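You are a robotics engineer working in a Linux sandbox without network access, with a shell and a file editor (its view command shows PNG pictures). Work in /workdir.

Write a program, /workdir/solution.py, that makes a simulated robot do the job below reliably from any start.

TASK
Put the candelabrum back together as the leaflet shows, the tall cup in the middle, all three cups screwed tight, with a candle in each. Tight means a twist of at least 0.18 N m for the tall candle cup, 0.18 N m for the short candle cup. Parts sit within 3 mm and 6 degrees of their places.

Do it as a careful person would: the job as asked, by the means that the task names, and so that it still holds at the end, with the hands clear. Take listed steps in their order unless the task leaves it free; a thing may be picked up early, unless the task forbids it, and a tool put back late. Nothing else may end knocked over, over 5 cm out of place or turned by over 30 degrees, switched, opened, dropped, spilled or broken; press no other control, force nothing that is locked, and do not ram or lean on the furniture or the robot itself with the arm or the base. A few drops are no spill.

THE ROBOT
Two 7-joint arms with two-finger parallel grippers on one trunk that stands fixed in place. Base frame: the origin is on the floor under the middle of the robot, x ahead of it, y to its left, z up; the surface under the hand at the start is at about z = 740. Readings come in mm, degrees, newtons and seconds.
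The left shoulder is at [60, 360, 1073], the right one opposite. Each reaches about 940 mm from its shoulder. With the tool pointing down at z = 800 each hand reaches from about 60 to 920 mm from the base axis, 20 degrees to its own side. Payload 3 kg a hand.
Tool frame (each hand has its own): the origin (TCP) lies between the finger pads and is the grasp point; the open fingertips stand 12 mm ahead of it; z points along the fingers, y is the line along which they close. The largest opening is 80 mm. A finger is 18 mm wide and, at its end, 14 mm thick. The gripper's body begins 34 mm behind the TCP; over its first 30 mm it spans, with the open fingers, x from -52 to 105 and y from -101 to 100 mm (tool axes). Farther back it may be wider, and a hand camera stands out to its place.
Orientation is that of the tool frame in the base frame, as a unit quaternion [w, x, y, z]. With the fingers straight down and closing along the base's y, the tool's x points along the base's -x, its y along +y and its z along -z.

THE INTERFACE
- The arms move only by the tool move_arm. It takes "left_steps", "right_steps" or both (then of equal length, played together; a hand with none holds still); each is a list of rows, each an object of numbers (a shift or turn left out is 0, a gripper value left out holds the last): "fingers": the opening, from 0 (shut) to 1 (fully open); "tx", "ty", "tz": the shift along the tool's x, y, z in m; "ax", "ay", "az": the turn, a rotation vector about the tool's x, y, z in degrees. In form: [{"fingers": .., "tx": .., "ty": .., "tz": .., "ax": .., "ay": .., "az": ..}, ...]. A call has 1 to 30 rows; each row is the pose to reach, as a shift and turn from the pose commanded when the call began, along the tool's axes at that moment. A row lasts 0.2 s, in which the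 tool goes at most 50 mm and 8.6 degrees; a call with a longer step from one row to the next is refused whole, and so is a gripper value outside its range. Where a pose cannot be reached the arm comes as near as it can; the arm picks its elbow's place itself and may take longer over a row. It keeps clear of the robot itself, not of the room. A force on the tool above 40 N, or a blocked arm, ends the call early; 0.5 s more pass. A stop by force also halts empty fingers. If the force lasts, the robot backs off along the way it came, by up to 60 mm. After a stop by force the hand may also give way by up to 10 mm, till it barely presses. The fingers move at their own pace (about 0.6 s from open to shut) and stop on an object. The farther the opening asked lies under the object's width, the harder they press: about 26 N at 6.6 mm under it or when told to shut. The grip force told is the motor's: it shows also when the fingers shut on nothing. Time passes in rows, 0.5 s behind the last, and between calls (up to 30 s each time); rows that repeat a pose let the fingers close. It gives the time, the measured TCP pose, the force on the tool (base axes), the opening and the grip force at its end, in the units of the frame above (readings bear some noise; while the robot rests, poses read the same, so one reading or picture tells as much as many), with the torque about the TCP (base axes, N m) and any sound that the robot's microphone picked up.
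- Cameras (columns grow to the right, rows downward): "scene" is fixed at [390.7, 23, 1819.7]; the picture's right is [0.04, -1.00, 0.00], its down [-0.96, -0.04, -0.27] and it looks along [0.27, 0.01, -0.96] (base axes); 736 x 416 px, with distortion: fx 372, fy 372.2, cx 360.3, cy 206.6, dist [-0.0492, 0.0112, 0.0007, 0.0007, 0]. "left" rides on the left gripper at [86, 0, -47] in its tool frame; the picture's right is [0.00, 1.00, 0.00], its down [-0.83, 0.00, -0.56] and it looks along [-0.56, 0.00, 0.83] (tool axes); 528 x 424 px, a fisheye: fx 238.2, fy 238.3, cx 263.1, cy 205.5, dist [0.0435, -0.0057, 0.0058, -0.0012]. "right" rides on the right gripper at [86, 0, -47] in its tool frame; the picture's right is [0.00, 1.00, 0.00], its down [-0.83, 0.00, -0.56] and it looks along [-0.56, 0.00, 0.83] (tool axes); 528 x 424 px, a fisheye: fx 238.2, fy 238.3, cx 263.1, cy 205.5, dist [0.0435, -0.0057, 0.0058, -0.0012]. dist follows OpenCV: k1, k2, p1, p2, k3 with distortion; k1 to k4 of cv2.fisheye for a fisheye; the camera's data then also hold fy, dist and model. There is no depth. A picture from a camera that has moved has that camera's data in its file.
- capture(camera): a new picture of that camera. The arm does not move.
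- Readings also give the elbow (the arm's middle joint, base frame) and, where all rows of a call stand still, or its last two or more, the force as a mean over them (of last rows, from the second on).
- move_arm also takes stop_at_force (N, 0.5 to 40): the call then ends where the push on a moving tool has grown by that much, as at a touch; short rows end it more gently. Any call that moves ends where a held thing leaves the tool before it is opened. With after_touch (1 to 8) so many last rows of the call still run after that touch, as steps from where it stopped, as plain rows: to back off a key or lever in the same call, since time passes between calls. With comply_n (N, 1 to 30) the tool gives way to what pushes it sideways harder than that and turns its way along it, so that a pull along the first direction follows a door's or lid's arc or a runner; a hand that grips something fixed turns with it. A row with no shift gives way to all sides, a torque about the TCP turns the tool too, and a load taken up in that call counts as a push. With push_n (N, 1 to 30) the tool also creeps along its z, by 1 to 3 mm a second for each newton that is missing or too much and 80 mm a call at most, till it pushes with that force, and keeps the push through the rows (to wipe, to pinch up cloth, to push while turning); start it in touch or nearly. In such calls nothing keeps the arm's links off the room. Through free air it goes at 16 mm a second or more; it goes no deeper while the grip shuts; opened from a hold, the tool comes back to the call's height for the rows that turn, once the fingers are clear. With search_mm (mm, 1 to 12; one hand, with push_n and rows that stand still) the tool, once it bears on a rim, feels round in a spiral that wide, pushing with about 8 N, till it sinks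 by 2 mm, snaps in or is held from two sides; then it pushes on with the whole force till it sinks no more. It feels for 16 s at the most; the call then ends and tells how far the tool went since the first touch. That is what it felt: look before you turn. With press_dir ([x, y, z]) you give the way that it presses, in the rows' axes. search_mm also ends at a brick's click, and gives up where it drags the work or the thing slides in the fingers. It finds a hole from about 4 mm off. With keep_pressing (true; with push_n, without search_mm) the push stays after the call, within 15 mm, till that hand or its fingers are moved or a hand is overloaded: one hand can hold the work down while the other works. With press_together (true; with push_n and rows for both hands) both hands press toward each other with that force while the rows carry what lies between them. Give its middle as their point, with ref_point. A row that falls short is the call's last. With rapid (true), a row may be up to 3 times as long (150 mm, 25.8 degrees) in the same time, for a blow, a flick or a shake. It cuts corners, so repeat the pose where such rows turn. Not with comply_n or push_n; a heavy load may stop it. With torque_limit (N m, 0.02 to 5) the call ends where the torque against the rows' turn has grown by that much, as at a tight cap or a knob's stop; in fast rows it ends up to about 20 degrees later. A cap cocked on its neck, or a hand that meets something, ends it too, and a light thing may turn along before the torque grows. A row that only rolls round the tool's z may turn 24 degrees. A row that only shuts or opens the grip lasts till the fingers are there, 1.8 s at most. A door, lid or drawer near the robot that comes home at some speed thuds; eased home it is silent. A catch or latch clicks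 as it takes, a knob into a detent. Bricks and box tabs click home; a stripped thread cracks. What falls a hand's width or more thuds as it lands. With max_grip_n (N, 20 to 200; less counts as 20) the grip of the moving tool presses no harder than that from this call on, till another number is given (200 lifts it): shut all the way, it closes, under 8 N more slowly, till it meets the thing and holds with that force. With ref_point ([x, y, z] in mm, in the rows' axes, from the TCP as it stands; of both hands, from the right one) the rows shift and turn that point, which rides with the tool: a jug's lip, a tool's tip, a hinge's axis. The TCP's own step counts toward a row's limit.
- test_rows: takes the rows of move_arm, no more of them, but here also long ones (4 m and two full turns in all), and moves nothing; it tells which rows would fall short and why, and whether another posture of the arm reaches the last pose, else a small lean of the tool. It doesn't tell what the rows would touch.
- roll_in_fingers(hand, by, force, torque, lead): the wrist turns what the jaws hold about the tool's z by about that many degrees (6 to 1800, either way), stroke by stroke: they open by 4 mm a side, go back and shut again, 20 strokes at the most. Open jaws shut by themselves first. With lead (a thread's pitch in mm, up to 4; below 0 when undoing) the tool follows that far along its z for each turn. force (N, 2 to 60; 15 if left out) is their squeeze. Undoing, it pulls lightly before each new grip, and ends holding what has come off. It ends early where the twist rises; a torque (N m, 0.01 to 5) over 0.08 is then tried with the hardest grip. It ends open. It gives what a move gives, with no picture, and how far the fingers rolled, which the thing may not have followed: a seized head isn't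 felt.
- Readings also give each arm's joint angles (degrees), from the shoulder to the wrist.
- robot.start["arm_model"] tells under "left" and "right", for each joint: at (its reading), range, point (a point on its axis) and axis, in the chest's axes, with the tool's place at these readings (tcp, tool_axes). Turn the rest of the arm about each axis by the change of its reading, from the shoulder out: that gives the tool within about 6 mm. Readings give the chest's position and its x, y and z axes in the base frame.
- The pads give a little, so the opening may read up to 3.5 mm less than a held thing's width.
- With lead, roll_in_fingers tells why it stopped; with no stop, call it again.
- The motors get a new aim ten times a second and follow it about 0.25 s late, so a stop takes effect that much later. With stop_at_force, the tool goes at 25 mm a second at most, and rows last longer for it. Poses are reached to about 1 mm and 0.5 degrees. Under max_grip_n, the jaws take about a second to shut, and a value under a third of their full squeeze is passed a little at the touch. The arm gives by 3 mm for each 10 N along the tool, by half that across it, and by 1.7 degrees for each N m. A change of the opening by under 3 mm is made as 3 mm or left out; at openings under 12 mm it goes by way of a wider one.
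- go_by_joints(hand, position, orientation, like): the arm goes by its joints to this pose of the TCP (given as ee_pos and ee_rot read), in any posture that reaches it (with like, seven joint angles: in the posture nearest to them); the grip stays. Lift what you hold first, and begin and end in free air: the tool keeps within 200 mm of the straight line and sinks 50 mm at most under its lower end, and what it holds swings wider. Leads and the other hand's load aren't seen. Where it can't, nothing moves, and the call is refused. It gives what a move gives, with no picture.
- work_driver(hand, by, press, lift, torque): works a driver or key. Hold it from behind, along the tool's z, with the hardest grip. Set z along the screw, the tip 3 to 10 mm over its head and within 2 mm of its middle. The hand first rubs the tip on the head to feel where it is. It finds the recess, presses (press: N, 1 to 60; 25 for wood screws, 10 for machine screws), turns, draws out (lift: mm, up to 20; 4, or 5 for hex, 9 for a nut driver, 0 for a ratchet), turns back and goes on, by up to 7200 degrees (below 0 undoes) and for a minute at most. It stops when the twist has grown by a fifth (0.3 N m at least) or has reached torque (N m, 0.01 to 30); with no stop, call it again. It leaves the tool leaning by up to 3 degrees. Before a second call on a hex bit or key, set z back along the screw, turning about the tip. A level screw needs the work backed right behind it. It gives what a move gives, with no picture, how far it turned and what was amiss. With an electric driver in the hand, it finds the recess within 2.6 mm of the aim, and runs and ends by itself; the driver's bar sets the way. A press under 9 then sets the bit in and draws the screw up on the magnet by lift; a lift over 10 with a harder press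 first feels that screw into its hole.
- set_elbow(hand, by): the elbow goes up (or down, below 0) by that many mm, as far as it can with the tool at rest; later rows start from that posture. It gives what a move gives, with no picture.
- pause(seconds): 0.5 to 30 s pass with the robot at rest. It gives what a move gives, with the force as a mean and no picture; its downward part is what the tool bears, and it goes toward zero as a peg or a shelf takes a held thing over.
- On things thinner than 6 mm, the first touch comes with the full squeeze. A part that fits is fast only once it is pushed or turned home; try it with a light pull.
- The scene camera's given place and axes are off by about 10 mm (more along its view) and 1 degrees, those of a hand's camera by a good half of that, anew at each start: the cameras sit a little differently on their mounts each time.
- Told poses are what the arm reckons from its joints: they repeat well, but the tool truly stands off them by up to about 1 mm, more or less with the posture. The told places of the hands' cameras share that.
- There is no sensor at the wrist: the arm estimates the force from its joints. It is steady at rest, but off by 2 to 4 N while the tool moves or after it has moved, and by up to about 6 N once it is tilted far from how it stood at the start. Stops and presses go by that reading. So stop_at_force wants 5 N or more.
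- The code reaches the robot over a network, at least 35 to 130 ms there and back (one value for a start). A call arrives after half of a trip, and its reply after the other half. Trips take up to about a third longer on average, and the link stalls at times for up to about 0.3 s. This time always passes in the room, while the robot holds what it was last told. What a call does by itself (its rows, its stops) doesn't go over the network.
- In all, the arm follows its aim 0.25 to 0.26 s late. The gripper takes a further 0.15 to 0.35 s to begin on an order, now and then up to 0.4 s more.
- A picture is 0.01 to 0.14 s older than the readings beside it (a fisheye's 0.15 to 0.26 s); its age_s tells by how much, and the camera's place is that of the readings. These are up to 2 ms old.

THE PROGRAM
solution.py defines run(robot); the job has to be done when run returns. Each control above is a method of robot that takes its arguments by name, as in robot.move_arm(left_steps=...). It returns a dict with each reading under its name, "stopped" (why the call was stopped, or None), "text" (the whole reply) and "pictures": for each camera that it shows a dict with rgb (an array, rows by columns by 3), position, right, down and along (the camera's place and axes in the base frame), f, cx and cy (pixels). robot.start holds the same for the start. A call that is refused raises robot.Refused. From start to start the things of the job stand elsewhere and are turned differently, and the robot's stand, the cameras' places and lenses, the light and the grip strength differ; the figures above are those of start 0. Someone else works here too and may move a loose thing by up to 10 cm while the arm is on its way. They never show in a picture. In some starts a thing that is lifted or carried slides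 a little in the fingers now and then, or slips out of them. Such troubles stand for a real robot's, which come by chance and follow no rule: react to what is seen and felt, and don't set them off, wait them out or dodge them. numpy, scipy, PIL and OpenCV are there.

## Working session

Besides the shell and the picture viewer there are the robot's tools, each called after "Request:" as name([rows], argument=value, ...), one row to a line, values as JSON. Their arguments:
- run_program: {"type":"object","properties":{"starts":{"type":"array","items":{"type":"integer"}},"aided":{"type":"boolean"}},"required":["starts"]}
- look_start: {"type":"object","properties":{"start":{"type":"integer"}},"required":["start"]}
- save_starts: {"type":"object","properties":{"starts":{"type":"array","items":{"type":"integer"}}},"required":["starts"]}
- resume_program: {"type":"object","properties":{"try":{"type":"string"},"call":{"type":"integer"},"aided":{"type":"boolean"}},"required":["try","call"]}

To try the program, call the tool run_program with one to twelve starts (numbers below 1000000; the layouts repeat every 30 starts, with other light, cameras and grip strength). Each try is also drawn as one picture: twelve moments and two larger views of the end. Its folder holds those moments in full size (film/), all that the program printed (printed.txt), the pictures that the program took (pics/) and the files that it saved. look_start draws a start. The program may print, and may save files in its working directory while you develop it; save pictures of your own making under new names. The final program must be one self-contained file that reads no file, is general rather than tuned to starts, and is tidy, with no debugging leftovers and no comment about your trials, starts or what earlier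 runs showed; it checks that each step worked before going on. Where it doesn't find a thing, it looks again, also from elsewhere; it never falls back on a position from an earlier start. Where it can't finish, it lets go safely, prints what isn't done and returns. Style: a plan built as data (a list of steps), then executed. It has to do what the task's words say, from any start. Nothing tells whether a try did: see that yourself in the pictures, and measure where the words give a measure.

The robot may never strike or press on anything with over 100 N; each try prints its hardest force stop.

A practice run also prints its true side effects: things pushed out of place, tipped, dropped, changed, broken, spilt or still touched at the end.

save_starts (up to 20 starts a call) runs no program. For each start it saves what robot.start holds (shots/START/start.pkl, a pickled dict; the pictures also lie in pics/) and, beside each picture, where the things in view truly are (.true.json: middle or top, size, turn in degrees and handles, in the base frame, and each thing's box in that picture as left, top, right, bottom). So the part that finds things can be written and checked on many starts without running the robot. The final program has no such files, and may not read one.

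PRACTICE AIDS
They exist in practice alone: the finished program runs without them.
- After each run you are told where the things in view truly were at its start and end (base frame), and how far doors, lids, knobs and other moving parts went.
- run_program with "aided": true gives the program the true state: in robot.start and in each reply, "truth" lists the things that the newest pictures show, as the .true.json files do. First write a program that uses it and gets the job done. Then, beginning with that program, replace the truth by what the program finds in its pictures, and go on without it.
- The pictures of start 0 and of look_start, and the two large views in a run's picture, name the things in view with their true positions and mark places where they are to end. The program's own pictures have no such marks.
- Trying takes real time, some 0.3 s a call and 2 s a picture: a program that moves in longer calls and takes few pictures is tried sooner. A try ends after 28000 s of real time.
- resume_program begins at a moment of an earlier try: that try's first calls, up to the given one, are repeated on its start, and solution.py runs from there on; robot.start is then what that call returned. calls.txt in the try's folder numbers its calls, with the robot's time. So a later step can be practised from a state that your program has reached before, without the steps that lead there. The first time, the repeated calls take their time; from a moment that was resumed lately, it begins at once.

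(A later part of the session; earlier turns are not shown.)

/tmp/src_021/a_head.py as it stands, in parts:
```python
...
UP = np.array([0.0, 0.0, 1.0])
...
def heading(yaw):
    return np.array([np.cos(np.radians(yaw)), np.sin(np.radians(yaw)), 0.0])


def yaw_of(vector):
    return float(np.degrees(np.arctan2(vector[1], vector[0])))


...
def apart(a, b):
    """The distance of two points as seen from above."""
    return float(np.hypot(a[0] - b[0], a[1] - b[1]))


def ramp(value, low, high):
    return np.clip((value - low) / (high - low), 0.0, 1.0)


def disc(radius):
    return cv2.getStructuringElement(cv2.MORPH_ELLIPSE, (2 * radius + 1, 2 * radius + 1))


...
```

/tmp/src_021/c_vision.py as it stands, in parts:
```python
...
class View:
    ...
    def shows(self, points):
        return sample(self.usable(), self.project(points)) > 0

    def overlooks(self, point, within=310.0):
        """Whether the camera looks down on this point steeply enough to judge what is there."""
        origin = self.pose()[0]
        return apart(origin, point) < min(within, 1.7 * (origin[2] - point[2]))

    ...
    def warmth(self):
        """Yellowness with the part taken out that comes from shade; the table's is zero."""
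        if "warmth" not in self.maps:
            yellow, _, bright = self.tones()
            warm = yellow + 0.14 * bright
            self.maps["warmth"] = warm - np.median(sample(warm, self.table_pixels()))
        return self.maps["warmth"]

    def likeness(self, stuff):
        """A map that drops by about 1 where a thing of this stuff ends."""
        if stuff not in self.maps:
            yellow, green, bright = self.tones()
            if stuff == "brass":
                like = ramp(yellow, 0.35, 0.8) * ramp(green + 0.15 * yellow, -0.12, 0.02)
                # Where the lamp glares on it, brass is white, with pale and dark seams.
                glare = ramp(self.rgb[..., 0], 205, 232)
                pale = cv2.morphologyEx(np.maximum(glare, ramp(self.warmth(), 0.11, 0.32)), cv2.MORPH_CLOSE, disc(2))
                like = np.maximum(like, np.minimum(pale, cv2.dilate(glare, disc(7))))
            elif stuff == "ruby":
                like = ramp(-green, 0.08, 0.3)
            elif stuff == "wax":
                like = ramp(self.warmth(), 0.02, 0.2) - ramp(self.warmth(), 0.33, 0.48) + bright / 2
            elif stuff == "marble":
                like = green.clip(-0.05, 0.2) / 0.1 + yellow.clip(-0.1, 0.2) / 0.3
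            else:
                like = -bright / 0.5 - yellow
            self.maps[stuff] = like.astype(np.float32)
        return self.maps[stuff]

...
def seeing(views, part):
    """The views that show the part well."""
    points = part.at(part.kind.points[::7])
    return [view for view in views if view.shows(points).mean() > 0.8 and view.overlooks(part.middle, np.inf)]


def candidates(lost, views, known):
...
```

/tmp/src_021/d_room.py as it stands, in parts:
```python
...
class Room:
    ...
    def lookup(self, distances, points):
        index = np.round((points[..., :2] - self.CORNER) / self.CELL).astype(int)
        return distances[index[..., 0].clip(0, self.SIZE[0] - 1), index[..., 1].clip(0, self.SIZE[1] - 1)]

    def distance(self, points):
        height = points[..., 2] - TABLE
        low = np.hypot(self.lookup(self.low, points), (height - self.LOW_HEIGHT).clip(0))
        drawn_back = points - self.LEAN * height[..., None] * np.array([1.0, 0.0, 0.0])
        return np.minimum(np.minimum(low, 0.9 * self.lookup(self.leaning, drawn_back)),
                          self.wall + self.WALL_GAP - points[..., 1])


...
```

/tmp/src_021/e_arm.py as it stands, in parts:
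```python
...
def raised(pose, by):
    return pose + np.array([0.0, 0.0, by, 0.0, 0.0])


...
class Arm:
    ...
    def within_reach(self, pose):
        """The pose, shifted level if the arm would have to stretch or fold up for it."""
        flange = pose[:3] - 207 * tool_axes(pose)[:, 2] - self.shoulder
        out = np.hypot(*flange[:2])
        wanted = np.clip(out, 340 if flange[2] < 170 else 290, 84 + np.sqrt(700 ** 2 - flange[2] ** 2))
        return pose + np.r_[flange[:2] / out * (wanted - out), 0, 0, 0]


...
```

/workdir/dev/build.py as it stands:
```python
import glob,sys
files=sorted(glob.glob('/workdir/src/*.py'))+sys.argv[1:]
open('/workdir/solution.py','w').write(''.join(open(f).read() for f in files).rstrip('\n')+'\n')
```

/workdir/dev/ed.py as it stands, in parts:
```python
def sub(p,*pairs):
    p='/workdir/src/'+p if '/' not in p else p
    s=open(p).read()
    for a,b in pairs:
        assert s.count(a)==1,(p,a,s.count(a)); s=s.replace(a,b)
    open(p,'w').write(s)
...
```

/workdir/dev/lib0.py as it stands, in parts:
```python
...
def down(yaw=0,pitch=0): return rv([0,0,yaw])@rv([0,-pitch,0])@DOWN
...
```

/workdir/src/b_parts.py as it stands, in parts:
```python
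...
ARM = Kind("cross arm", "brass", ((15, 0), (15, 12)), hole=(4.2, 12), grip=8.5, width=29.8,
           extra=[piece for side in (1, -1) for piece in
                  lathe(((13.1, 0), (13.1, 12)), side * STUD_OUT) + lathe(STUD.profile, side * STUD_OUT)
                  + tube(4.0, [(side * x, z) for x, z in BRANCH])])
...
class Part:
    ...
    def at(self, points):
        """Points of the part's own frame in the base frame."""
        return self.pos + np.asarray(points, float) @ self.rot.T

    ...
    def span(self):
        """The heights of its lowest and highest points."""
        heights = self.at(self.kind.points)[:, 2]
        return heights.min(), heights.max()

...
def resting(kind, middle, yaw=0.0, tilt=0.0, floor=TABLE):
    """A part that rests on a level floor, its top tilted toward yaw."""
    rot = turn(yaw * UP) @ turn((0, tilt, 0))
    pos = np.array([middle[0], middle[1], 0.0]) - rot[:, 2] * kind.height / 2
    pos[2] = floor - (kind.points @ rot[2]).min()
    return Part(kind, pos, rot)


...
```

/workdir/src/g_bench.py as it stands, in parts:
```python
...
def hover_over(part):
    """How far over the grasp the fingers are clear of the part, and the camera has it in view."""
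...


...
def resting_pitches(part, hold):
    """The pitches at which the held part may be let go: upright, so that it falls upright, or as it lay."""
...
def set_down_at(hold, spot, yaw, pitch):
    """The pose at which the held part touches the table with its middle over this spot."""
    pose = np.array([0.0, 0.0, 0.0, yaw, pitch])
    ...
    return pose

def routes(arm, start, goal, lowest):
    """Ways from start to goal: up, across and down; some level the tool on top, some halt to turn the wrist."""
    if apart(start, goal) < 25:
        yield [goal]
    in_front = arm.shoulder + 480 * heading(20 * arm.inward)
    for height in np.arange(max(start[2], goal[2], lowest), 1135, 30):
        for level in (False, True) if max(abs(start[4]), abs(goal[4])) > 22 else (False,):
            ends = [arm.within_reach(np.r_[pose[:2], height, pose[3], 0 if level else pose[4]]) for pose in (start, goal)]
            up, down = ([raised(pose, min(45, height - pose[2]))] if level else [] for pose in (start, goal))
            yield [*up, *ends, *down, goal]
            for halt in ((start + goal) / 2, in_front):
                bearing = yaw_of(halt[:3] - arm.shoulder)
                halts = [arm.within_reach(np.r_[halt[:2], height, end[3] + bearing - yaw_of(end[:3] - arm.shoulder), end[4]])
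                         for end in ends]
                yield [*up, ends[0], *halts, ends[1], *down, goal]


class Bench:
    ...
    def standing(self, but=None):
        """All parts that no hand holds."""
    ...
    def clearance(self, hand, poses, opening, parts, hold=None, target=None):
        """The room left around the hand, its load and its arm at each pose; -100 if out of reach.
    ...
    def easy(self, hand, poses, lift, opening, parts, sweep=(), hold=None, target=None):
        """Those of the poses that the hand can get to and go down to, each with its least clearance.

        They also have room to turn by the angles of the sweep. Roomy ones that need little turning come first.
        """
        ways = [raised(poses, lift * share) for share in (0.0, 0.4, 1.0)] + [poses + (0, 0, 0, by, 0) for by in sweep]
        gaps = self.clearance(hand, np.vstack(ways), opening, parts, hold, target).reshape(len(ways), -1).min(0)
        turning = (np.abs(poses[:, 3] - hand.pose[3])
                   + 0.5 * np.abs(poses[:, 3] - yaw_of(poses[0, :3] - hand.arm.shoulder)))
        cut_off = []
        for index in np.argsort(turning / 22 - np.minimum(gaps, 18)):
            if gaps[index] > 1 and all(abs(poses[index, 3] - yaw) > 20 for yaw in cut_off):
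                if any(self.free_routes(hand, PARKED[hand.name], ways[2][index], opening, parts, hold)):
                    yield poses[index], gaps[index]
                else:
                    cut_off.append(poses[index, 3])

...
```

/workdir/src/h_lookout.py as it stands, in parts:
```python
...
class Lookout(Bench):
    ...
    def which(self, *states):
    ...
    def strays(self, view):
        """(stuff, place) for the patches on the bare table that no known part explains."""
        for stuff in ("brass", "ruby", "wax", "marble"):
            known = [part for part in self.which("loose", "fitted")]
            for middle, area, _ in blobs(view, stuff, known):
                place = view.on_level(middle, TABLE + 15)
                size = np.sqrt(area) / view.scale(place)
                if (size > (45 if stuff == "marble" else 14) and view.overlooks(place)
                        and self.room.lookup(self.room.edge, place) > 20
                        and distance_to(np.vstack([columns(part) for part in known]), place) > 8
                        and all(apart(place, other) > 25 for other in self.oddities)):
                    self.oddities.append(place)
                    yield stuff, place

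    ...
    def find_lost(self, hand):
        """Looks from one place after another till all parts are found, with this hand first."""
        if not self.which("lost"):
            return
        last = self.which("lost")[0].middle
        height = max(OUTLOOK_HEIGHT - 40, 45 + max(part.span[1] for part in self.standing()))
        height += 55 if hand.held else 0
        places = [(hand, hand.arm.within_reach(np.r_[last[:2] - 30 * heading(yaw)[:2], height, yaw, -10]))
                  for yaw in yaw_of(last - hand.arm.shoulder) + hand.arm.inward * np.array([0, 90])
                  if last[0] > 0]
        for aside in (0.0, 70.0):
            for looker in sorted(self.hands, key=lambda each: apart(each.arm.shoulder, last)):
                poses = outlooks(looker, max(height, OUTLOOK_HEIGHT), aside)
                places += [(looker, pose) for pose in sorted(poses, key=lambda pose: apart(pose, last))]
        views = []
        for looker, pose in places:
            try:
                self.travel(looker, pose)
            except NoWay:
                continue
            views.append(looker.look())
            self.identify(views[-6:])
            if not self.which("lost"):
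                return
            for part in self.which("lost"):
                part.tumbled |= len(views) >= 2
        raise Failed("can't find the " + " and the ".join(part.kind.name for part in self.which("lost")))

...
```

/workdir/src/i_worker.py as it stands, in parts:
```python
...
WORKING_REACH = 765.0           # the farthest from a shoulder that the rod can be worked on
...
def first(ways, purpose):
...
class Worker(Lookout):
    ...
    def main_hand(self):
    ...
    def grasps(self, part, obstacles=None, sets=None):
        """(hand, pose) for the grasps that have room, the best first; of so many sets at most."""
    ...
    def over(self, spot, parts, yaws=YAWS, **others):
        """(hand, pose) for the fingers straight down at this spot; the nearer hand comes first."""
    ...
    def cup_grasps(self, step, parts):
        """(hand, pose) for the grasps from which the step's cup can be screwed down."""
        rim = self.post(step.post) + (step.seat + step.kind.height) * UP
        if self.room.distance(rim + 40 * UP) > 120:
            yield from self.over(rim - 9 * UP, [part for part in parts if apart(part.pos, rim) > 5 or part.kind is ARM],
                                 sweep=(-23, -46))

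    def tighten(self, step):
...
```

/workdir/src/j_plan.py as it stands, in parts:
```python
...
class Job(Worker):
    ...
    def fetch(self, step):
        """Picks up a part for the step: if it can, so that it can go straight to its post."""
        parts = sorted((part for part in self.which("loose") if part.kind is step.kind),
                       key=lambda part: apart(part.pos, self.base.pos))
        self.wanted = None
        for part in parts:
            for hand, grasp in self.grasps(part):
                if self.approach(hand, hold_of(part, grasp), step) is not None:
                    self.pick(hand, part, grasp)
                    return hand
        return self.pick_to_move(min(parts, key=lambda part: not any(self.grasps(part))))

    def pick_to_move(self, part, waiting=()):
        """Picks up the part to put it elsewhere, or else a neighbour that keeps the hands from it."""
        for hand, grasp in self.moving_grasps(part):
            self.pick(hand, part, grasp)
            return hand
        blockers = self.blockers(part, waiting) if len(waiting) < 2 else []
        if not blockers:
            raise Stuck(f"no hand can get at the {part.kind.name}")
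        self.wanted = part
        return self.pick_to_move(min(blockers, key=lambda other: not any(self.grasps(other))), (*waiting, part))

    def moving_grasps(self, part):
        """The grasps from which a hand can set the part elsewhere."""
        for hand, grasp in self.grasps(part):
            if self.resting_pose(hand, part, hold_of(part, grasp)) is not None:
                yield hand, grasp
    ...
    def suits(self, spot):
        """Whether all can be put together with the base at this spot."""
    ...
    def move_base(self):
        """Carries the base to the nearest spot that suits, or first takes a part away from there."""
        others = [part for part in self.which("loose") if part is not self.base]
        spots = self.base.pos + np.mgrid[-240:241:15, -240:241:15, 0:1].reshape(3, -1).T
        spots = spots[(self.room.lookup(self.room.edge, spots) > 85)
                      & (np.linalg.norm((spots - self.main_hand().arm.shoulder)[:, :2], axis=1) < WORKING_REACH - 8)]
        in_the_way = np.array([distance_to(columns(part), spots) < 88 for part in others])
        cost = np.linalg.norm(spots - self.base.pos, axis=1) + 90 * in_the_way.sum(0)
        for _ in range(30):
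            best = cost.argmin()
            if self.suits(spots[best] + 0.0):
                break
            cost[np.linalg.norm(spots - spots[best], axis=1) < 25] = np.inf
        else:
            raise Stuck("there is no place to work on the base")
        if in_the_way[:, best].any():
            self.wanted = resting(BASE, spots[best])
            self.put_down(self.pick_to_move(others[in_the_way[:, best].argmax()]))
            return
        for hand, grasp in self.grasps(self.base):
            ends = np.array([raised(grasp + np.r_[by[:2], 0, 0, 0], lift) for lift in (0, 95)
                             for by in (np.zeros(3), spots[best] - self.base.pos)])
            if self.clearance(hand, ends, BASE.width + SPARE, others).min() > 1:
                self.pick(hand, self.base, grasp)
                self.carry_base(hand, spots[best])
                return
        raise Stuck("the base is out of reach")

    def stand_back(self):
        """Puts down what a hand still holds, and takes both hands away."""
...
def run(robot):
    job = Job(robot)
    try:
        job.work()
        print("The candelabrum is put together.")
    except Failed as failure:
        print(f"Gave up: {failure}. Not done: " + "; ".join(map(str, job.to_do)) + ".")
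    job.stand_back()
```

```bash
cd /workdir; cat src/e_arm.py; awk 'length>110{print FILENAME": "FNR": "length}' src/*.py
```

```text
# ---------------------------------------------------------------- the arms
# A pose is (x, y, z, yaw, pitch): the fingers close along a level line, and lean toward yaw by
# pitch. Yaw isn't wrapped, so it also tells which way the wrist is wound.

def tool_axes(poses):
    yaw, pitch = np.radians(poses[..., 3:4]), np.radians(poses[..., 4:5])
    ahead = np.concatenate([np.cos(yaw), np.sin(yaw), 0 * yaw], -1)
    return np.stack([-np.cos(pitch) * ahead - np.sin(pitch) * UP, np.cross(UP, ahead),
                     np.sin(pitch) * ahead - np.cos(pitch) * UP], -1)


def raised(pose, by):
    return pose + np.array([0.0, 0.0, by, 0.0, 0.0])


def between(waypoints, step=14.0, spin=7.0):
    """Poses along the straight legs through these waypoints, without the first."""
    legs = []
    for a, b in zip(waypoints, waypoints[1:]):
        count = max(np.linalg.norm(b[:3] - a[:3]) / step, np.linalg.norm(b[3:] - a[3:]) / spin, 1)
        legs.append(np.linspace(a, b, int(np.ceil(count)) + 1)[1:])
    return np.vstack(legs)


def finger_balls(opening):
    """Balls (x, y, z, radius with a margin) that cover the fingers, in the tool frame."""
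    return np.array([(x, side * (opening / 2 + out), z, 5.5) for side in (1, -1) for x in (-6, 0, 6)
                     for out, z in ((3, 9), (11, 9), (11, 0), (17, -10), (23, -22), (23, -30))])


PALM_BALLS = np.array(
    [(x, y, -45, 17) for x in (-13, 0, 13) for y in np.linspace(-90, 90, 13)]
    + [(0, y, z, 31) for y in np.linspace(-78, 78, 7) for z in (-68, -95)]
    + [(-43, y, z, 14) for y in (-8, 8) for z in (-49, -61, -73)]
    + [(45, 0, -77, 14), (60, 0, -70, 14)]
    + [ball for y in (-7, 7) for ball in ((88, y, -52, 15), (97, y, -66, 17))]
    + [(0, y, -128, 40) for y in (-62, 62)] + [(0, 0, z, 58) for z in (-130, -170, -210, -250)], float)


class Arm:
    """The kinematics of one arm."""

    def __init__(self, name, start):
        model, chest = start["arm_model"][name], np.array(start["chest axes"], float)
        self.inward = -1.0 if name == "left" else 1.0
        self.first = np.array(model["at"], float)
        self.points = np.array(start["chest position"]) + np.array(model["point"]) @ chest
        self.axes = np.array(model["axis"]) @ chest
        self.axes /= np.linalg.norm(self.axes, axis=1, keepdims=True)
        self.tcp = np.array(start[name + "_ee_pos"], float)
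        self.rot = matrix_of(start[name + "_ee_rot"])
        self.shoulder = self.points[0]
        self.limits = np.array(model["range"], float) + (6, -6)
        self.limits[3] = 41, 172
        self.limits[4] = -110, 110
        self.limits[6] += 7, -7

    def chain(self, angles):
        """Points on the joints' axes, these axes, the TCP and the tool's axes, for many postures."""
        rot, shift = np.eye(3), np.zeros((len(angles), 3))
        points, axes = [], []
        for point, axis, angle in zip(self.points, self.axes, np.radians(angles - self.first).T):
            points.append(rot @ point + shift)
            cross = np.cross(np.eye(3), axis)
            rot = rot @ (np.eye(3) + np.sin(angle)[:, None, None] * cross
                         + (1 - np.cos(angle))[:, None, None] * (cross @ cross))
            axes.append(rot @ axis)
            shift = points[-1] - rot @ point
        return np.stack(points, 1), np.stack(axes, 1), rot @ self.tcp + shift, rot @ self.rot

    def improve(self, angles, poses, locked=()):
        """The least change of the joints toward these poses, and what they missed them by."""
        points, axes, tcp, rot = self.chain(angles)
        miss = np.c_[poses[:, :3] - tcp, 150 * np.cross(rot, tool_axes(poses), axis=1).sum(2)]
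        slopes = np.concatenate([np.cross(axes, tcp[:, None] - points), 300 * axes], 2)
        slopes[:, list(locked)] = 0.0
        step = np.linalg.solve(slopes @ slopes.transpose(0, 2, 1) + 30 * np.eye(7),
                               slopes @ miss[..., None])[..., 0]
        step /= np.maximum(1, np.abs(step).max(1, keepdims=True) / 0.35)
        return angles + np.degrees(step), np.linalg.norm(miss, axis=1)

    def solve(self, poses):
        """The usual postures for these poses, and which of them the arm reaches with room to spare.

        In them the elbow is up, and the upper arm never points outward.
        """
        flange = poses[:, :3] - 207 * tool_axes(poses)[..., 2] - self.shoulder
        bearing = np.degrees(np.arctan2(flange[:, 1], flange[:, 0]))
        angles = np.tile([0.0, 10.0, 0.0, 115.0, 0.0, 55.0, 0.0], (len(poses), 1))
        angles[:, 0] = (bearing * self.inward).clip(3) * self.inward * np.sign(self.axes[0, 2])
        angles[:, 6] = (poses[:, 3] - bearing) * np.sign(self.axes[6, 2])
        for _ in range(16):
            angles, miss = self.improve(angles, poses, locked=[0])
            angles[:, 3] = angles[:, 3].clip(33, 178)
        within = (angles > self.limits[:, 0]) & (angles < self.limits[:, 1])
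        wrist_steady = (np.abs(angles[:, 4]) < 70) | (angles[:, 5] > 20)
        return angles, within.all(1) & wrist_steady & (miss < 1.5)

    def follow(self, angles, pose):
        """The posture that the robot itself takes for a pose close by; it drifts from the usual one."""
        for _ in range(2):
            angles = self.improve(angles[None], pose[None])[0][0]
        return angles

    def has_drifted(self, angles, usual):
        """Whether the elbow is far from its usual place, or sticks out to the side more than usual."""
        now, meant = self.chain(np.array([angles, usual]))[0][:, 3] - self.shoulder
        return np.linalg.norm(now - meant) > 45 or -self.inward * now[1] > max(48, 12 - self.inward * meant[1])

    def link_balls(self, angles):
        """Balls that cover the wrist, the forearm and the elbow in these postures."""
        points, axes, tcp, rot = self.chain(angles)
        wrist, elbow = points[:, 5], points[:, 3]
        back = axes[:, 4] * np.sign(((elbow - wrist) * axes[:, 4]).sum(1, keepdims=True))
        side = axes[:, 5] * self.inward * np.sign(self.axes[5, 1])
        middles = [(wrist + tcp - 207 * rot[..., 2]) / 2] + [
            wrist + along * back + out * side
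            for along, out in ((0, 0), (0, 72), (65, 80), (130, 72), (195, 40), (260, 0), (340, 0))]
        middles += [elbow + 58 * axes[:, 3], elbow - 58 * axes[:, 3]]
        radii = np.tile([68.0, 72, 76, 72, 70, 75, 80, 85, 62, 62], (len(angles), 1))
        return np.dstack([np.stack(middles, 1), radii])

    def within_reach(self, pose):
        """The pose, shifted level if the arm would have to stretch or fold up for it."""
        flange = pose[:3] - 207 * tool_axes(pose)[:, 2] - self.shoulder
        out = np.hypot(*flange[:2])
        wanted = np.clip(out, 340 if flange[2] < 170 else 290, 84 + np.sqrt(700 ** 2 - flange[2] ** 2))
        return pose + np.r_[flange[:2] / out * (wanted - out), 0, 0, 0]


def distance_to(cylinders, points):
    """How far each point is from the nearest of these upright cylinders."""
    nearest = np.full(points.shape[:-1], 500.0)
    for x, y, radius, top in cylinders:
        aside = np.hypot(points[..., 0] - x, points[..., 1] - y) - radius
        nearest = np.minimum(nearest, np.hypot(aside.clip(0), (points[..., 2] - top).clip(0)))
    return nearest


src/c_vision.py: 129: 117
src/e_arm.py: 108: 111
src/g_bench.py: 78: 112
src/g_bench.py: 84: 122
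src/g_bench.py: 89: 125
src/g_bench.py: 147: 111
src/g_bench.py: 149: 118
src/g_bench.py: 150: 112
src/h_lookout.py: 185: 112
src/h_lookout.py: 269: 113
src/i_worker.py: 28: 115
src/i_worker.py: 33: 118
src/i_worker.py: 85: 116
src/i_worker.py: 86: 111
src/i_worker.py: 119: 115
src/i_worker.py: 163: 116
src/i_worker.py: 182: 111
src/i_worker.py: 211: 120
src/i_worker.py: 266: 116
src/j_plan.py: 87: 113
src/j_plan.py: 117: 112
src/j_plan.py: 177: 121
src/j_plan.py: 203: 117
```

```bash
cd /workdir; cp -r src /tmp/src_022pre; cat dev/ed.py; cat > /tmp/t1.py <<'EOF'
import re
def sub(f,a,b):
    p='/workdir/src/'+f; s=open(p).read(); assert s.count(a)==1,(f,a,s.count(a)); open(p,'w').write(s.replace(a,b))
sub('c_vision.py','''                pale = cv2.morphologyEx(np.maximum(glare, ramp(self.warmth(), 0.11, 0.32)), cv2.MORPH_CLOSE, disc(2))
''','''                pale = np.maximum(glare, ramp(self.warmth(), 0.11, 0.32))
                pale = cv2.morphologyEx(pale, cv2.MORPH_CLOSE, disc(2))
''')
sub('c_vision.py','''    return [view for view in views if view.shows(points).mean() > 0.8 and view.overlooks(part.middle, np.inf)]
''','''    return [view for view in views
            if view.shows(points).mean() > 0.8 and view.overlooks(part.middle, np.inf)]
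''')
sub('e_arm.py','''        return np.linalg.norm(now - meant) > 45 or -self.inward * now[1] > max(48, 12 - self.inward * meant[1])
''','''        sticks_out = -self.inward * now[1] > max(48, 12 - self.inward * meant[1])
        return sticks_out or np.linalg.norm(now - meant) > 45
''')
sub('g_bench.py','''    """Ways from start to goal: up, across and down; some level the tool on top, some halt to turn the wrist."""
''','''    """Ways from start to goal: up, across and down.

    Some level the tool on top, and some halt there to turn the wrist.
    """
''')
sub('g_bench.py','''            ends = [arm.within_reach(np.r_[pose[:2], height, pose[3], 0 if level else pose[4]]) for pose in (start, goal)]
''','''            ends = [arm.within_reach(np.r_[pose[:2], height, pose[3], 0 if level else pose[4]])
                    for pose in (start, goal)]
''')
sub('g_bench.py','''                bearing = yaw_of(halt[:3] - arm.shoulder)
                halts = [arm.within_reach(np.r_[halt[:2], height, end[3] + bearing - yaw_of(end[:3] - arm.shoulder), end[4]])
                         for end in ends]
''','''                swings = [yaw_of(halt[:3] - arm.shoulder) - yaw_of(end[:3] - arm.shoulder) for end in ends]
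                halts = [arm.within_reach(np.r_[halt[:2], height, end[3] + swing, end[4]])
                         for end, swing in zip(ends, swings)]
''')
sub('g_bench.py','''        They also have room to turn by the angles of the sweep. Roomy ones that need little turning come first.
        """
        ways = [raised(poses, lift * share) for share in (0.0, 0.4, 1.0)] + [poses + (0, 0, 0, by, 0) for by in sweep]
        gaps = self.clearance(hand, np.vstack(ways), opening, parts, hold, target).reshape(len(ways), -1).min(0)
''','''        They also have room to turn by the angles of the sweep. Roomy ones that need little turning
        come first.
        """
        ways = [raised(poses, lift * share) for share in (0.0, 0.4, 1.0)]
        ways += [poses + (0, 0, 0, by, 0) for by in sweep]
        gaps = self.clearance(hand, np.vstack(ways), opening, parts, hold, target)
        gaps = gaps.reshape(len(ways), -1).min(0)
''')
sub('h_lookout.py','''        places = [(hand, hand.arm.within_reach(np.r_[last[:2] - 30 * heading(yaw)[:2], height, yaw, -10]))
''','''        places = [(hand, hand.arm.within_reach(np.r_[(last - 30 * heading(yaw))[:2], height, yaw, -10]))
''')
EOF
python /tmp/t1.py; awk 'length>110{print FILENAME": "FNR": "$0}' src/*.py
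```

```text
def sub(p,*pairs):
    p='/workdir/src/'+p if '/' not in p else p
    s=open(p).read()
    for a,b in pairs:
        assert s.count(a)==1,(p,a,s.count(a)); s=s.replace(a,b)
    open(p,'w').write(s)
def between(p,a,b,new):
    p='/workdir/src/'+p if '/' not in p else p
    s=open(p).read(); assert s.count(a)==1,(p,a,s.count(a)); i=s.index(a); j=s.index(b,i+1) if b else len(s)
    open(p,'w').write(s[:i]+new+s[j:])
src/h_lookout.py: 185:         guesses = [part] + [resting(part.kind, part.middle, yaw, tilt, part.span[0]) for tilt in part.kind.tilts
src/h_lookout.py: 269:         if better > support + 0.15 and np.abs(slid.at(part.kind.points) - part.at(part.kind.points)).max() > 2.5:
src/i_worker.py: 28:         obstacles = [other for other in (self.standing() if obstacles is None else obstacles) if other is not part]
src/i_worker.py: 33:                 for pose, gap in islice(self.easy(hand, poses, hover_over(part), opening, obstacles, target=part), 1):
src/i_worker.py: 85:             shoulder = min((each.arm.shoulder for each in self.hands), key=lambda at: apart(at, self.wanted.middle))
src/i_worker.py: 86:             lane = self.wanted.middle + np.outer((0, 100, 200), heading(yaw_of(shoulder - self.wanted.middle)))
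src/i_worker.py: 119:         pitch = min(resting_pitches(hand.held, hand.hold), key=lambda pitch: abs(pitch - pose[4]), default=pose[4])
src/i_worker.py: 163:         asides = [24 * heading(entry[3] + by) for by in (90, -90)] if step.kind is ARM else [14 * heading(entry[3])]
src/i_worker.py: 182:         """Lowers the part to its seat, or till the rod nears the palm; feels for the hole where it catches."""
src/i_worker.py: 211:             yield from self.over(rim - 9 * UP, [part for part in parts if apart(part.pos, rim) > 5 or part.kind is ARM],
src/i_worker.py: 266:                 hand, pose = first(self.over(spot + 30 * again * UP, self.standing(), yaws), "over the candelabrum")
src/j_plan.py: 87:         """Puts a part onto its post and returns it; or else moves something so that it can, and returns None."""
src/j_plan.py: 117:         return self.pick_to_move(min(blockers, key=lambda other: not any(self.grasps(other))), (*waiting, part))
src/j_plan.py: 177:             options.append(([part for part in near if not any(self.grasps(part, [self.base, *built[:-1]]))], self.swing))
src/j_plan.py: 203:                       & (np.linalg.norm((spots - self.main_hand().arm.shoulder)[:, :2], axis=1) < WORKING_REACH - 8)]
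```

```bash
cd /workdir; cat > /tmp/t2.py <<'EOF'
from ed import sub
sub('h_lookout.py',('''        guesses = [part] + [resting(part.kind, part.middle, yaw, tilt, part.span[0]) for tilt in part.kind.tilts
                            for yaw in range(0, 360, 45 if tilt else 360) if part.tumbled]
''','''        guesses = [part]
        if part.tumbled:
            guesses += [resting(part.kind, part.middle, yaw, tilt, part.span[0])
                        for tilt in part.kind.tilts for yaw in range(0, 360, 45 if tilt else 360)]
'''),('''        if better > support + 0.15 and np.abs(slid.at(part.kind.points) - part.at(part.kind.points)).max() > 2.5:
''','''        slide = np.abs(slid.at(part.kind.points) - part.at(part.kind.points)).max()
        if better > support + 0.15 and slide > 2.5:
'''))
sub('i_worker.py',('''        obstacles = [other for other in (self.standing() if obstacles is None else obstacles) if other is not part]
''','''        obstacles = self.standing() if obstacles is None else obstacles
        obstacles = [other for other in obstacles if other is not part]
'''),('''                for pose, gap in islice(self.easy(hand, poses, hover_over(part), opening, obstacles, target=part), 1):
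''','''                roomy = self.easy(hand, poses, hover_over(part), opening, obstacles, target=part)
                for pose, gap in islice(roomy, 1):
'''),('''            shoulder = min((each.arm.shoulder for each in self.hands), key=lambda at: apart(at, self.wanted.middle))
            lane = self.wanted.middle + np.outer((0, 100, 200), heading(yaw_of(shoulder - self.wanted.middle)))
''','''            goal = self.wanted.middle
            shoulder = min((each.arm.shoulder for each in self.hands), key=lambda at: apart(at, goal))
            lane = goal + np.outer((0, 100, 200), heading(yaw_of(shoulder - goal)))
'''),('''        pitch = min(resting_pitches(hand.held, hand.hold), key=lambda pitch: abs(pitch - pose[4]), default=pose[4])
        pose = set_down_at(hand.hold, spot, pose[3], pitch if abs(pitch - pose[4]) < 20 else pose[4])
''','''        pitches = [pitch for pitch in resting_pitches(hand.held, hand.hold) if abs(pitch - pose[4]) < 20]
        pitch = min(pitches, key=lambda pitch: abs(pitch - pose[4]), default=pose[4])
        pose = set_down_at(hand.hold, spot, pose[3], pitch)
'''),('''        asides = [24 * heading(entry[3] + by) for by in (90, -90)] if step.kind is ARM else [14 * heading(entry[3])]
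        poses = np.array([hover + np.r_[aside, 0, 0] for aside in asides])
''','''        asides = ((24, 90), (24, -90)) if step.kind is ARM else ((14, 0),)      # for a free view of the post
        poses = np.array([hover + np.r_[far * heading(entry[3] + by), 0, 0] for far, by in asides])
'''),('''        """Lowers the part to its seat, or till the rod nears the palm; feels for the hole where it catches."""
''','''        """Lowers the part to its seat, or till the rod nears the palm; feels its way where it catches."""
'''),('''        if self.room.distance(rim + 40 * UP) > 120:
            yield from self.over(rim - 9 * UP, [part for part in parts if apart(part.pos, rim) > 5 or part.kind is ARM],
                                 sweep=(-23, -46))
''','''        beside = [part for part in parts if apart(part.pos, rim) > 5 or part.kind is ARM]
        if self.room.distance(rim + 40 * UP) > 120:
            yield from self.over(rim - 9 * UP, beside, sweep=(-23, -46))
'''),('''                hand, pose = first(self.over(spot + 30 * again * UP, self.standing(), yaws), "over the candelabrum")
''','''                outlook = spot + 30 * again * UP
                hand, pose = first(self.over(outlook, self.standing(), yaws), "over the candelabrum")
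'''))
sub('j_plan.py',('''        """Puts a part onto its post and returns it; or else moves something so that it can, and returns None."""
''','''        """Puts a part onto its post and returns it; returns None if it had to move something first."""
'''),('''        self.wanted = part
        return self.pick_to_move(min(blockers, key=lambda other: not any(self.grasps(other))), (*waiting, part))
''','''        self.wanted = part
        return self.pick_to_move(self.handiest(blockers), (*waiting, part))

    def handiest(self, parts):
        """The first of these parts that a hand can get at, if there is one."""
        return min(parts, key=lambda part: not any(self.grasps(part)))
'''),('''        return self.pick_to_move(min(parts, key=lambda part: not any(self.grasps(part))))
''','''        return self.pick_to_move(self.handiest(parts))
'''),('''            options.append(([part for part in near if not any(self.grasps(part, [self.base, *built[:-1]]))], self.swing))
            if not options[-1][0]:
                break
''','''            shut_in = [part for part in near if not any(self.grasps(part, [self.base, *built[:-1]]))]
            options.append((shut_in, self.swing))
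            if not shut_in:
                break
'''),('''        spots = spots[(self.room.lookup(self.room.edge, spots) > 85)
                      & (np.linalg.norm((spots - self.main_hand().arm.shoulder)[:, :2], axis=1) < WORKING_REACH - 8)]
''','''        reach = np.linalg.norm((spots - self.main_hand().arm.shoulder)[:, :2], axis=1)
        spots = spots[(self.room.lookup(self.room.edge, spots) > 85) & (reach < WORKING_REACH - 8)]
'''),('''            if self.suits(spots[best] + 0.0):''','''            if self.suits(spots[best].copy()):'''),
('''        print(f"Gave up: {failure}. Not done: " + "; ".join(map(str, job.to_do)) + ".")
    job.stand_back()''','''        print(f"Gave up: {failure}. Not done: " + "; ".join(map(str, job.to_do)) + ".")
    finally:
        job.stand_back()'''))
sub('h_lookout.py',('''        for stuff in ("brass", "ruby", "wax", "marble"):
            known = [part for part in self.which("loose", "fitted")]
''','''        known = self.which("loose", "fitted")
        for stuff in ("brass", "ruby", "wax", "marble"):
'''))
EOF
/tmp/py /tmp/t2.py; awk 'length>110{print FILENAME": "FNR": "$0}' src/*.py; python dev/build.py; time N=3 dev/dry.sh 0 1 2 3 7 11 25 12
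```

```text
0 ok t=776 calls=275 pics=69 resets=10 cpu=32 worst=(15, 4, [806.0, 50.0, 755.0, 30.0, 12.0]) swing=-114
     L:bell L:flut L:ruby L:bead L:cros L:spoo/12 L:drip L:tall/24 v L:tall R:drip L:drip/12 L:shor L:shor L:cand L:cand R:cand/24
1 ok t=746 calls=262 pics=69 resets=5 cpu=33 worst=(12, 1, [668.0, 264.0, 754.0, -0.0, 0.0]) swing=-99
     L:bell L:flut L:ruby L:bead L:cros L:spoo L:drip L:tall/24 v L:tall L:drip L:drip L:shor L:shor L:cand/12 L:cand R:cand/24
2 ok t=749 calls=261 pics=69 resets=5 cpu=48 worst=(14, 2, [689.0, 376.0, 754.0, 30.0, -0.0]) swing=-164
     L:bell L:flut L:ruby L:bead/-24 L:cros L:spoo L:drip/12 L:tall/24 v L:tall L:drip/-12 L:drip L:shor L:shor L:cand L:cand R:cand/24
3 ok t=777 calls=281 pics=71 resets=9 cpu=35 worst=(5, 2, [720.0, 389.0, 755.0, -120.0, 12.0]) swing=-100
     L:marb ->[-30.   0.] L:bell L:flut/12 L:ruby L:bead/-24 L:cros L:spoo L:drip/12 L:tall/24 v L:tall L:drip L:drip L:shor L:shor/12 L:cand/12 L:cand/12 R:cand/24
7 ok t=763 calls=270 pics=71 resets=6 cpu=46 worst=(14, 1, [751.0, 398.0, 754.0, -0.0, 0.0]) swing=-15
     L:marb ->[-150.  105.] L:bell L:flut/12 L:ruby L:bead/24 L:cros/12 L:spoo/24 L:drip L:tall/24 v L:tall L:drip L:drip L:shor L:shor L:cand L:cand L:cand
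11 ok t=848 calls=316 pics=80 resets=11 cpu=90 worst=(-1, 1, [917.0, 131.0, 792.0, -180.0, -47.0]) swing=-98
     L:marb ->[ 0. 60.] L:bell L:flut L:ruby L:bead L:spoo/24 v L:cand v L:cand/-47 v L:cros L:spoo L:drip R:tall/24 v L:tall L:drip L:drip L:shor/12 L:shor L:cand L:cand L:cand/12
25 ok t=761 calls=270 pics=71 resets=5 cpu=36 worst=(42, 8, [448.0, 344.0, 1100.0, -4.0, 2.0]) swing=-109
     L:marb/12 ->[-60.   0.] L:bell L:flut/24 L:ruby L:bead L:cros L:spoo L:drip L:tall/24 v L:tall L:drip L:drip L:shor R:shor L:cand L:cand L:cand/12
12 ok t=772 calls=270 pics=69 resets=9 cpu=41 worst=(37, 8, [426.0, 318.0, 959.0, -27.0, 0.0]) swing=-82
     L:bell L:flut L:ruby L:bead L:cros L:spoo L:drip R:tall/-48 v L:tall L:drip L:drip L:shor/12 L:shor L:cand L:cand L:cand
real	3m12.428s
user	6m0.764s
sys	0m0.772s
```

```bash
cd /workdir; cp -r src /tmp/src_022; python dev/build.py dev/spy.py dev/run_spy.py; df -h /workdir | tail -1; du -sh runs
```

```text
/dev/vda        252G  3.7G   78G   5% /
2.1G	runs
```

Request:
run_program(starts=[63,67,71,85], aided=false)

```text
start 63: the program ran to its end; ended at 913 s after 418 calls; force stops 0; side effects: none; picture: runs/022_start63/film.png
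truly, at the start (base frame, mm): marble base middle [702.0, 250.0, 829.0], turned -72.0 degrees; bell foot middle [522.0, 131.0, 750.0], turned 75.0 degrees; fluted stem middle [685.0, 563.0, 760.0], turned 86.0 degrees; ruby glass ball middle [635.0, 376.0, 754.0], turned -172.0 degrees; beaded collar middle [862.0, 202.0, 745.0], turned 50.0 degrees; cross arm middle [829.0, 485.0, 753.0], turned 112.0 degrees; spool neck middle [631.0, 481.0, 749.0], turned 49.0 degrees; drip pan middle [719.0, 388.0, 745.0], turned -143.0 degrees; dinner candle middle [833.0, 304.0, 773.0], turned 73.0 degrees; drip pan middle [611.0, 0.0, 745.0], turned -170.0 degrees; dinner candle middle [598.0, -240.0, 773.0], turned -20.0 degrees; drip pan middle [440.0, 111.0, 745.0], turned 164.0 degrees; dinner candle middle [879.0, -74.0, 773.0], turned -169.0 degrees; tall candle cup middle [798.0, 116.0, 755.0], turned 52.0 degrees; short candle cup middle [637.0, 65.0, 758.0], turned 127.0 degrees; short candle cup middle [711.0, -135.0, 758.0], turned 79.0 degrees
truly, at the end (base frame, mm): marble base middle [672.0, 251.0, 829.0], turned -68.0 degrees; bell foot middle [672.0, 251.0, 785.0], turned 79.0 degrees; fluted stem middle [672.0, 251.0, 815.0], turned 79.0 degrees; ruby glass ball middle [672.0, 251.0, 849.0], turned 177.0 degrees; beaded collar middle [673.0, 251.0, 868.0], turned 57.0 degrees; cross arm middle [672.0, 251.0, 886.0], turned 77.0 degrees; spool neck middle [672.0, 251.0, 894.0], turned 68.0 degrees; drip pan middle [672.0, 251.0, 908.0], turned -139.0 degrees; dinner candle middle [653.0, 169.0, 939.0], turned 75.0 degrees; drip pan middle [652.0, 168.0, 890.0], turned -154.0 degrees; dinner candle middle [691.0, 333.0, 939.0], turned -17.0 degrees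; drip pan middle [691.0, 333.0, 890.0], turned 46.0 degrees; dinner candle middle [673.0, 250.0, 966.0], turned -152.0 degrees; tall candle cup middle [672.0, 251.0, 929.0], turned -2.0 degrees; short candle cup middle [692.0, 333.0, 907.0], turned 113.0 degrees; short candle cup middle [652.0, 168.0, 907.0], turned 63.0 degrees
Trying again: the marble base slipped out of the fingers.
Trying again: the fluted stem slipped out of the fingers.
The candelabrum is put together.
calls 418 t 912.6 real 2252

start 67: the program ran to its end; ended at 334 s after 200 calls; force stops 0; side effects: none; picture: runs/022_start67/film.png
truly, at the start (base frame, mm): marble base middle [738.0, 256.0, 829.0], turned -88.0 degrees; bell foot middle [752.0, 398.0, 750.0], turned 13.0 degrees; fluted stem middle [760.0, 612.0, 760.0], turned 46.0 degrees; ruby glass ball middle [757.0, 547.0, 754.0], turned 82.0 degrees; beaded collar middle [909.0, 260.0, 745.0], turned 155.0 degrees; cross arm middle [842.0, 487.0, 753.0], turned -176.0 degrees; spool neck middle [662.0, 433.0, 749.0], turned -94.0 degrees; drip pan middle [602.0, 249.0, 745.0], turned 27.0 degrees; dinner candle middle [772.0, 15.0, 773.0], turned 92.0 degrees; drip pan middle [504.0, 81.0, 745.0], turned -25.0 degrees; dinner candle middle [521.0, 144.0, 773.0], turned 72.0 degrees; drip pan middle [700.0, -3.0, 745.0], turned -147.0 degrees; dinner candle middle [548.0, -1.0, 773.0], turned 135.0 degrees; tall candle cup middle [851.0, 152.0, 755.0], turned -70.0 degrees; short candle cup middle [691.0, 125.0, 758.0], turned 61.0 degrees; short candle cup middle [747.0, 64.0, 758.0], turned -83.0 degrees
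truly, at the end (base frame, mm): marble base middle [726.0, 267.0, 829.0], turned -105.0 degrees; bell foot middle [421.0, 160.0, 750.0], turned -2.0 degrees; fluted stem middle [760.0, 612.0, 760.0], turned 46.0 degrees; ruby glass ball middle [757.0, 547.0, 754.0], turned 82.0 degrees; beaded collar middle [909.0, 260.0, 745.0], turned 155.0 degrees; cross arm middle [842.0, 487.0, 753.0], turned -176.0 degrees; spool neck middle [601.0, 120.0, 749.0], turned -64.0 degrees; drip pan middle [602.0, 249.0, 745.0], turned 27.0 degrees; dinner candle middle [772.0, 15.0, 773.0], turned 92.0 degrees; drip pan middle [504.0, 81.0, 745.0], turned -25.0 degrees; dinner candle middle [521.0, 144.0, 773.0], turned 72.0 degrees; drip pan middle [700.0, -3.0, 745.0], turned -147.0 degrees; dinner candle middle [548.0, -1.0, 773.0], turned 135.0 degrees; tall candle cup middle [851.0, 152.0, 755.0], turned -70.0 degrees; short candle cup middle [691.0, 125.0, 758.0], turned 61.0 degrees; short candle cup middle [747.0, 64.0, 758.0], turned -83.0 degrees
Trying again: the marble base slipped out of the fingers.
Trying again: the marble base slipped out of the fingers.
Trying again: the marble base slipped out of the fingers.
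Trying again: the marble base slipped out of the fingers.
Trying again: the marble base slipped out of the fingers.
Trying again: the marble base slipped out of the fingers.
Trying again: the marble base slipped out of the fingers.
Trying again: the marble base slipped out of the fingers.
Trying again: the marble base slipped out of the fingers.
Trying again: the marble base slipped out of the fingers.
Trying again: the marble base slipped out of the fingers.
Trying again: the marble base slipped out of the fingers.
Gave up: it went wrong too often. Not done: put the bell foot (middle); put the fluted stem (middle); put the ruby glass ball (middle); put the beaded collar (middle); put the cross arm (middle); put the spool neck (middle); put the drip pan (middle); put the tall candle cup (middle); tighten the tall candle cup (middle); put the drip pan (side); put the drip pan (side); put the short candle cup (side); tighten the short candle cup (side); put the short candle cup (side); tighten the short candle cup (side); put the candle (side); put the candle (side); put the candle (middle).
calls 200 t 333.5 real 553

start 71: the program ran to its end; ended at 994 s after 412 calls; force stops 0; side effects: none; picture: runs/022_start71/film.png
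truly, at the start (base frame, mm): marble base middle [801.0, 192.0, 829.0], turned 67.0 degrees; bell foot middle [800.0, 382.0, 750.0], turned -151.0 degrees; fluted stem middle [682.0, 340.0, 760.0], turned 39.0 degrees; ruby glass ball middle [634.0, 238.0, 754.0], turned -143.0 degrees; beaded collar middle [688.0, 407.0, 745.0], turned -15.0 degrees; cross arm middle [523.0, 375.0, 753.0], turned 2.0 degrees; spool neck middle [908.0, 395.0, 749.0], turned 44.0 degrees; drip pan middle [506.0, 144.0, 745.0], turned 177.0 degrees; dinner candle middle [674.0, 130.0, 773.0], turned 4.0 degrees; drip pan middle [626.0, -42.0, 745.0], turned 116.0 degrees; dinner candle middle [921.0, 131.0, 773.0], turned 86.0 degrees; drip pan middle [493.0, 51.0, 745.0], turned -157.0 degrees; dinner candle middle [621.0, -225.0, 773.0], turned -5.0 degrees; tall candle cup middle [649.0, 39.0, 755.0], turned 110.0 degrees; short candle cup middle [776.0, -1.0, 758.0], turned -75.0 degrees; short candle cup middle [548.0, -189.0, 758.0], turned -120.0 degrees
truly, at the end (base frame, mm): marble base middle [803.0, 252.0, 829.0], turned 67.0 degrees; bell foot middle [803.0, 252.0, 785.0], turned -160.0 degrees; fluted stem middle [804.0, 252.0, 815.0], turned 29.0 degrees; ruby glass ball middle [804.0, 252.0, 849.0], turned -137.0 degrees; beaded collar middle [803.0, 252.0, 868.0], turned -23.0 degrees; cross arm middle [803.0, 252.0, 886.0], turned 83.0 degrees; spool neck middle [803.0, 252.0, 894.0], turned -101.0 degrees; drip pan middle [803.0, 252.0, 908.0], turned 155.0 degrees; dinner candle middle [814.0, 336.0, 939.0], turned -153.0 degrees; drip pan middle [793.0, 168.0, 890.0], turned 170.0 degrees; dinner candle middle [794.0, 168.0, 939.0], turned 107.0 degrees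; drip pan middle [813.0, 337.0, 890.0], turned 91.0 degrees; dinner candle middle [803.0, 252.0, 966.0], turned -12.0 degrees; tall candle cup middle [803.0, 252.0, 929.0], turned 78.0 degrees; short candle cup middle [813.0, 336.0, 907.0], turned -86.0 degrees; short candle cup middle [793.0, 167.0, 907.0], turned -133.0 degrees
Trying again: the short candle cup isn't where it was.
The candelabrum is put together.
calls 412 t 993.9 real 2307

start 85: the program ran to its end; ended at 888 s after 384 calls; force stops 0; side effects: none; picture: runs/022_start85/film.png
truly, at the start (base frame, mm): marble base middle [830.0, 110.0, 829.0], turned -105.0 degrees; bell foot middle [599.0, 431.0, 750.0], turned -175.0 degrees; fluted stem middle [876.0, 490.0, 760.0], turned -93.0 degrees; ruby glass ball middle [687.0, 337.0, 754.0], turned -175.0 degrees; beaded collar middle [768.0, 274.0, 745.0], turned 92.0 degrees; cross arm middle [555.0, 286.0, 753.0], turned 105.0 degrees; spool neck middle [768.0, 421.0, 749.0], turned -32.0 degrees; drip pan middle [515.0, 120.0, 745.0], turned -26.0 degrees; dinner candle middle [637.0, 137.0, 773.0], turned 118.0 degrees; drip pan middle [682.0, 218.0, 745.0], turned 126.0 degrees; dinner candle middle [532.0, -127.0, 773.0], turned -79.0 degrees; drip pan middle [661.0, -102.0, 745.0], turned -46.0 degrees; dinner candle middle [658.0, -224.0, 773.0], turned 71.0 degrees; tall candle cup middle [621.0, -25.0, 755.0], turned 31.0 degrees; short candle cup middle [643.0, 73.0, 758.0], turned -11.0 degrees; short candle cup middle [758.0, -170.0, 758.0], turned -35.0 degrees
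truly, at the end (base frame, mm): marble base middle [771.0, 109.0, 829.0], turned -105.0 degrees; bell foot middle [771.0, 109.0, 785.0], turned 180.0 degrees; fluted stem middle [771.0, 110.0, 815.0], turned -99.0 degrees; ruby glass ball middle [771.0, 109.0, 849.0], turned 177.0 degrees; beaded collar middle [771.0, 109.0, 868.0], turned 86.0 degrees; cross arm middle [771.0, 109.0, 886.0], turned 69.0 degrees; spool neck middle [771.0, 110.0, 894.0], turned -7.0 degrees; drip pan middle [802.0, 188.0, 890.0], turned -77.0 degrees; dinner candle middle [740.0, 30.0, 939.0], turned 112.0 degrees; drip pan middle [771.0, 109.0, 908.0], turned 119.0 degrees; dinner candle middle [802.0, 188.0, 939.0], turned -85.0 degrees; drip pan middle [740.0, 29.0, 890.0], turned 45.0 degrees; dinner candle middle [772.0, 109.0, 966.0], turned 80.0 degrees; tall candle cup middle [771.0, 109.0, 929.0], turned -22.0 degrees; short candle cup middle [802.0, 188.0, 907.0], turned -51.0 degrees; short candle cup middle [740.0, 30.0, 907.0], turned -31.0 degrees
Trying again: the drip pan slipped out of the fingers.
Trying again: the drip pan slipped out of the fingers.
The candelabrum is put together.
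calls 384 t 887.9 real 2243
```

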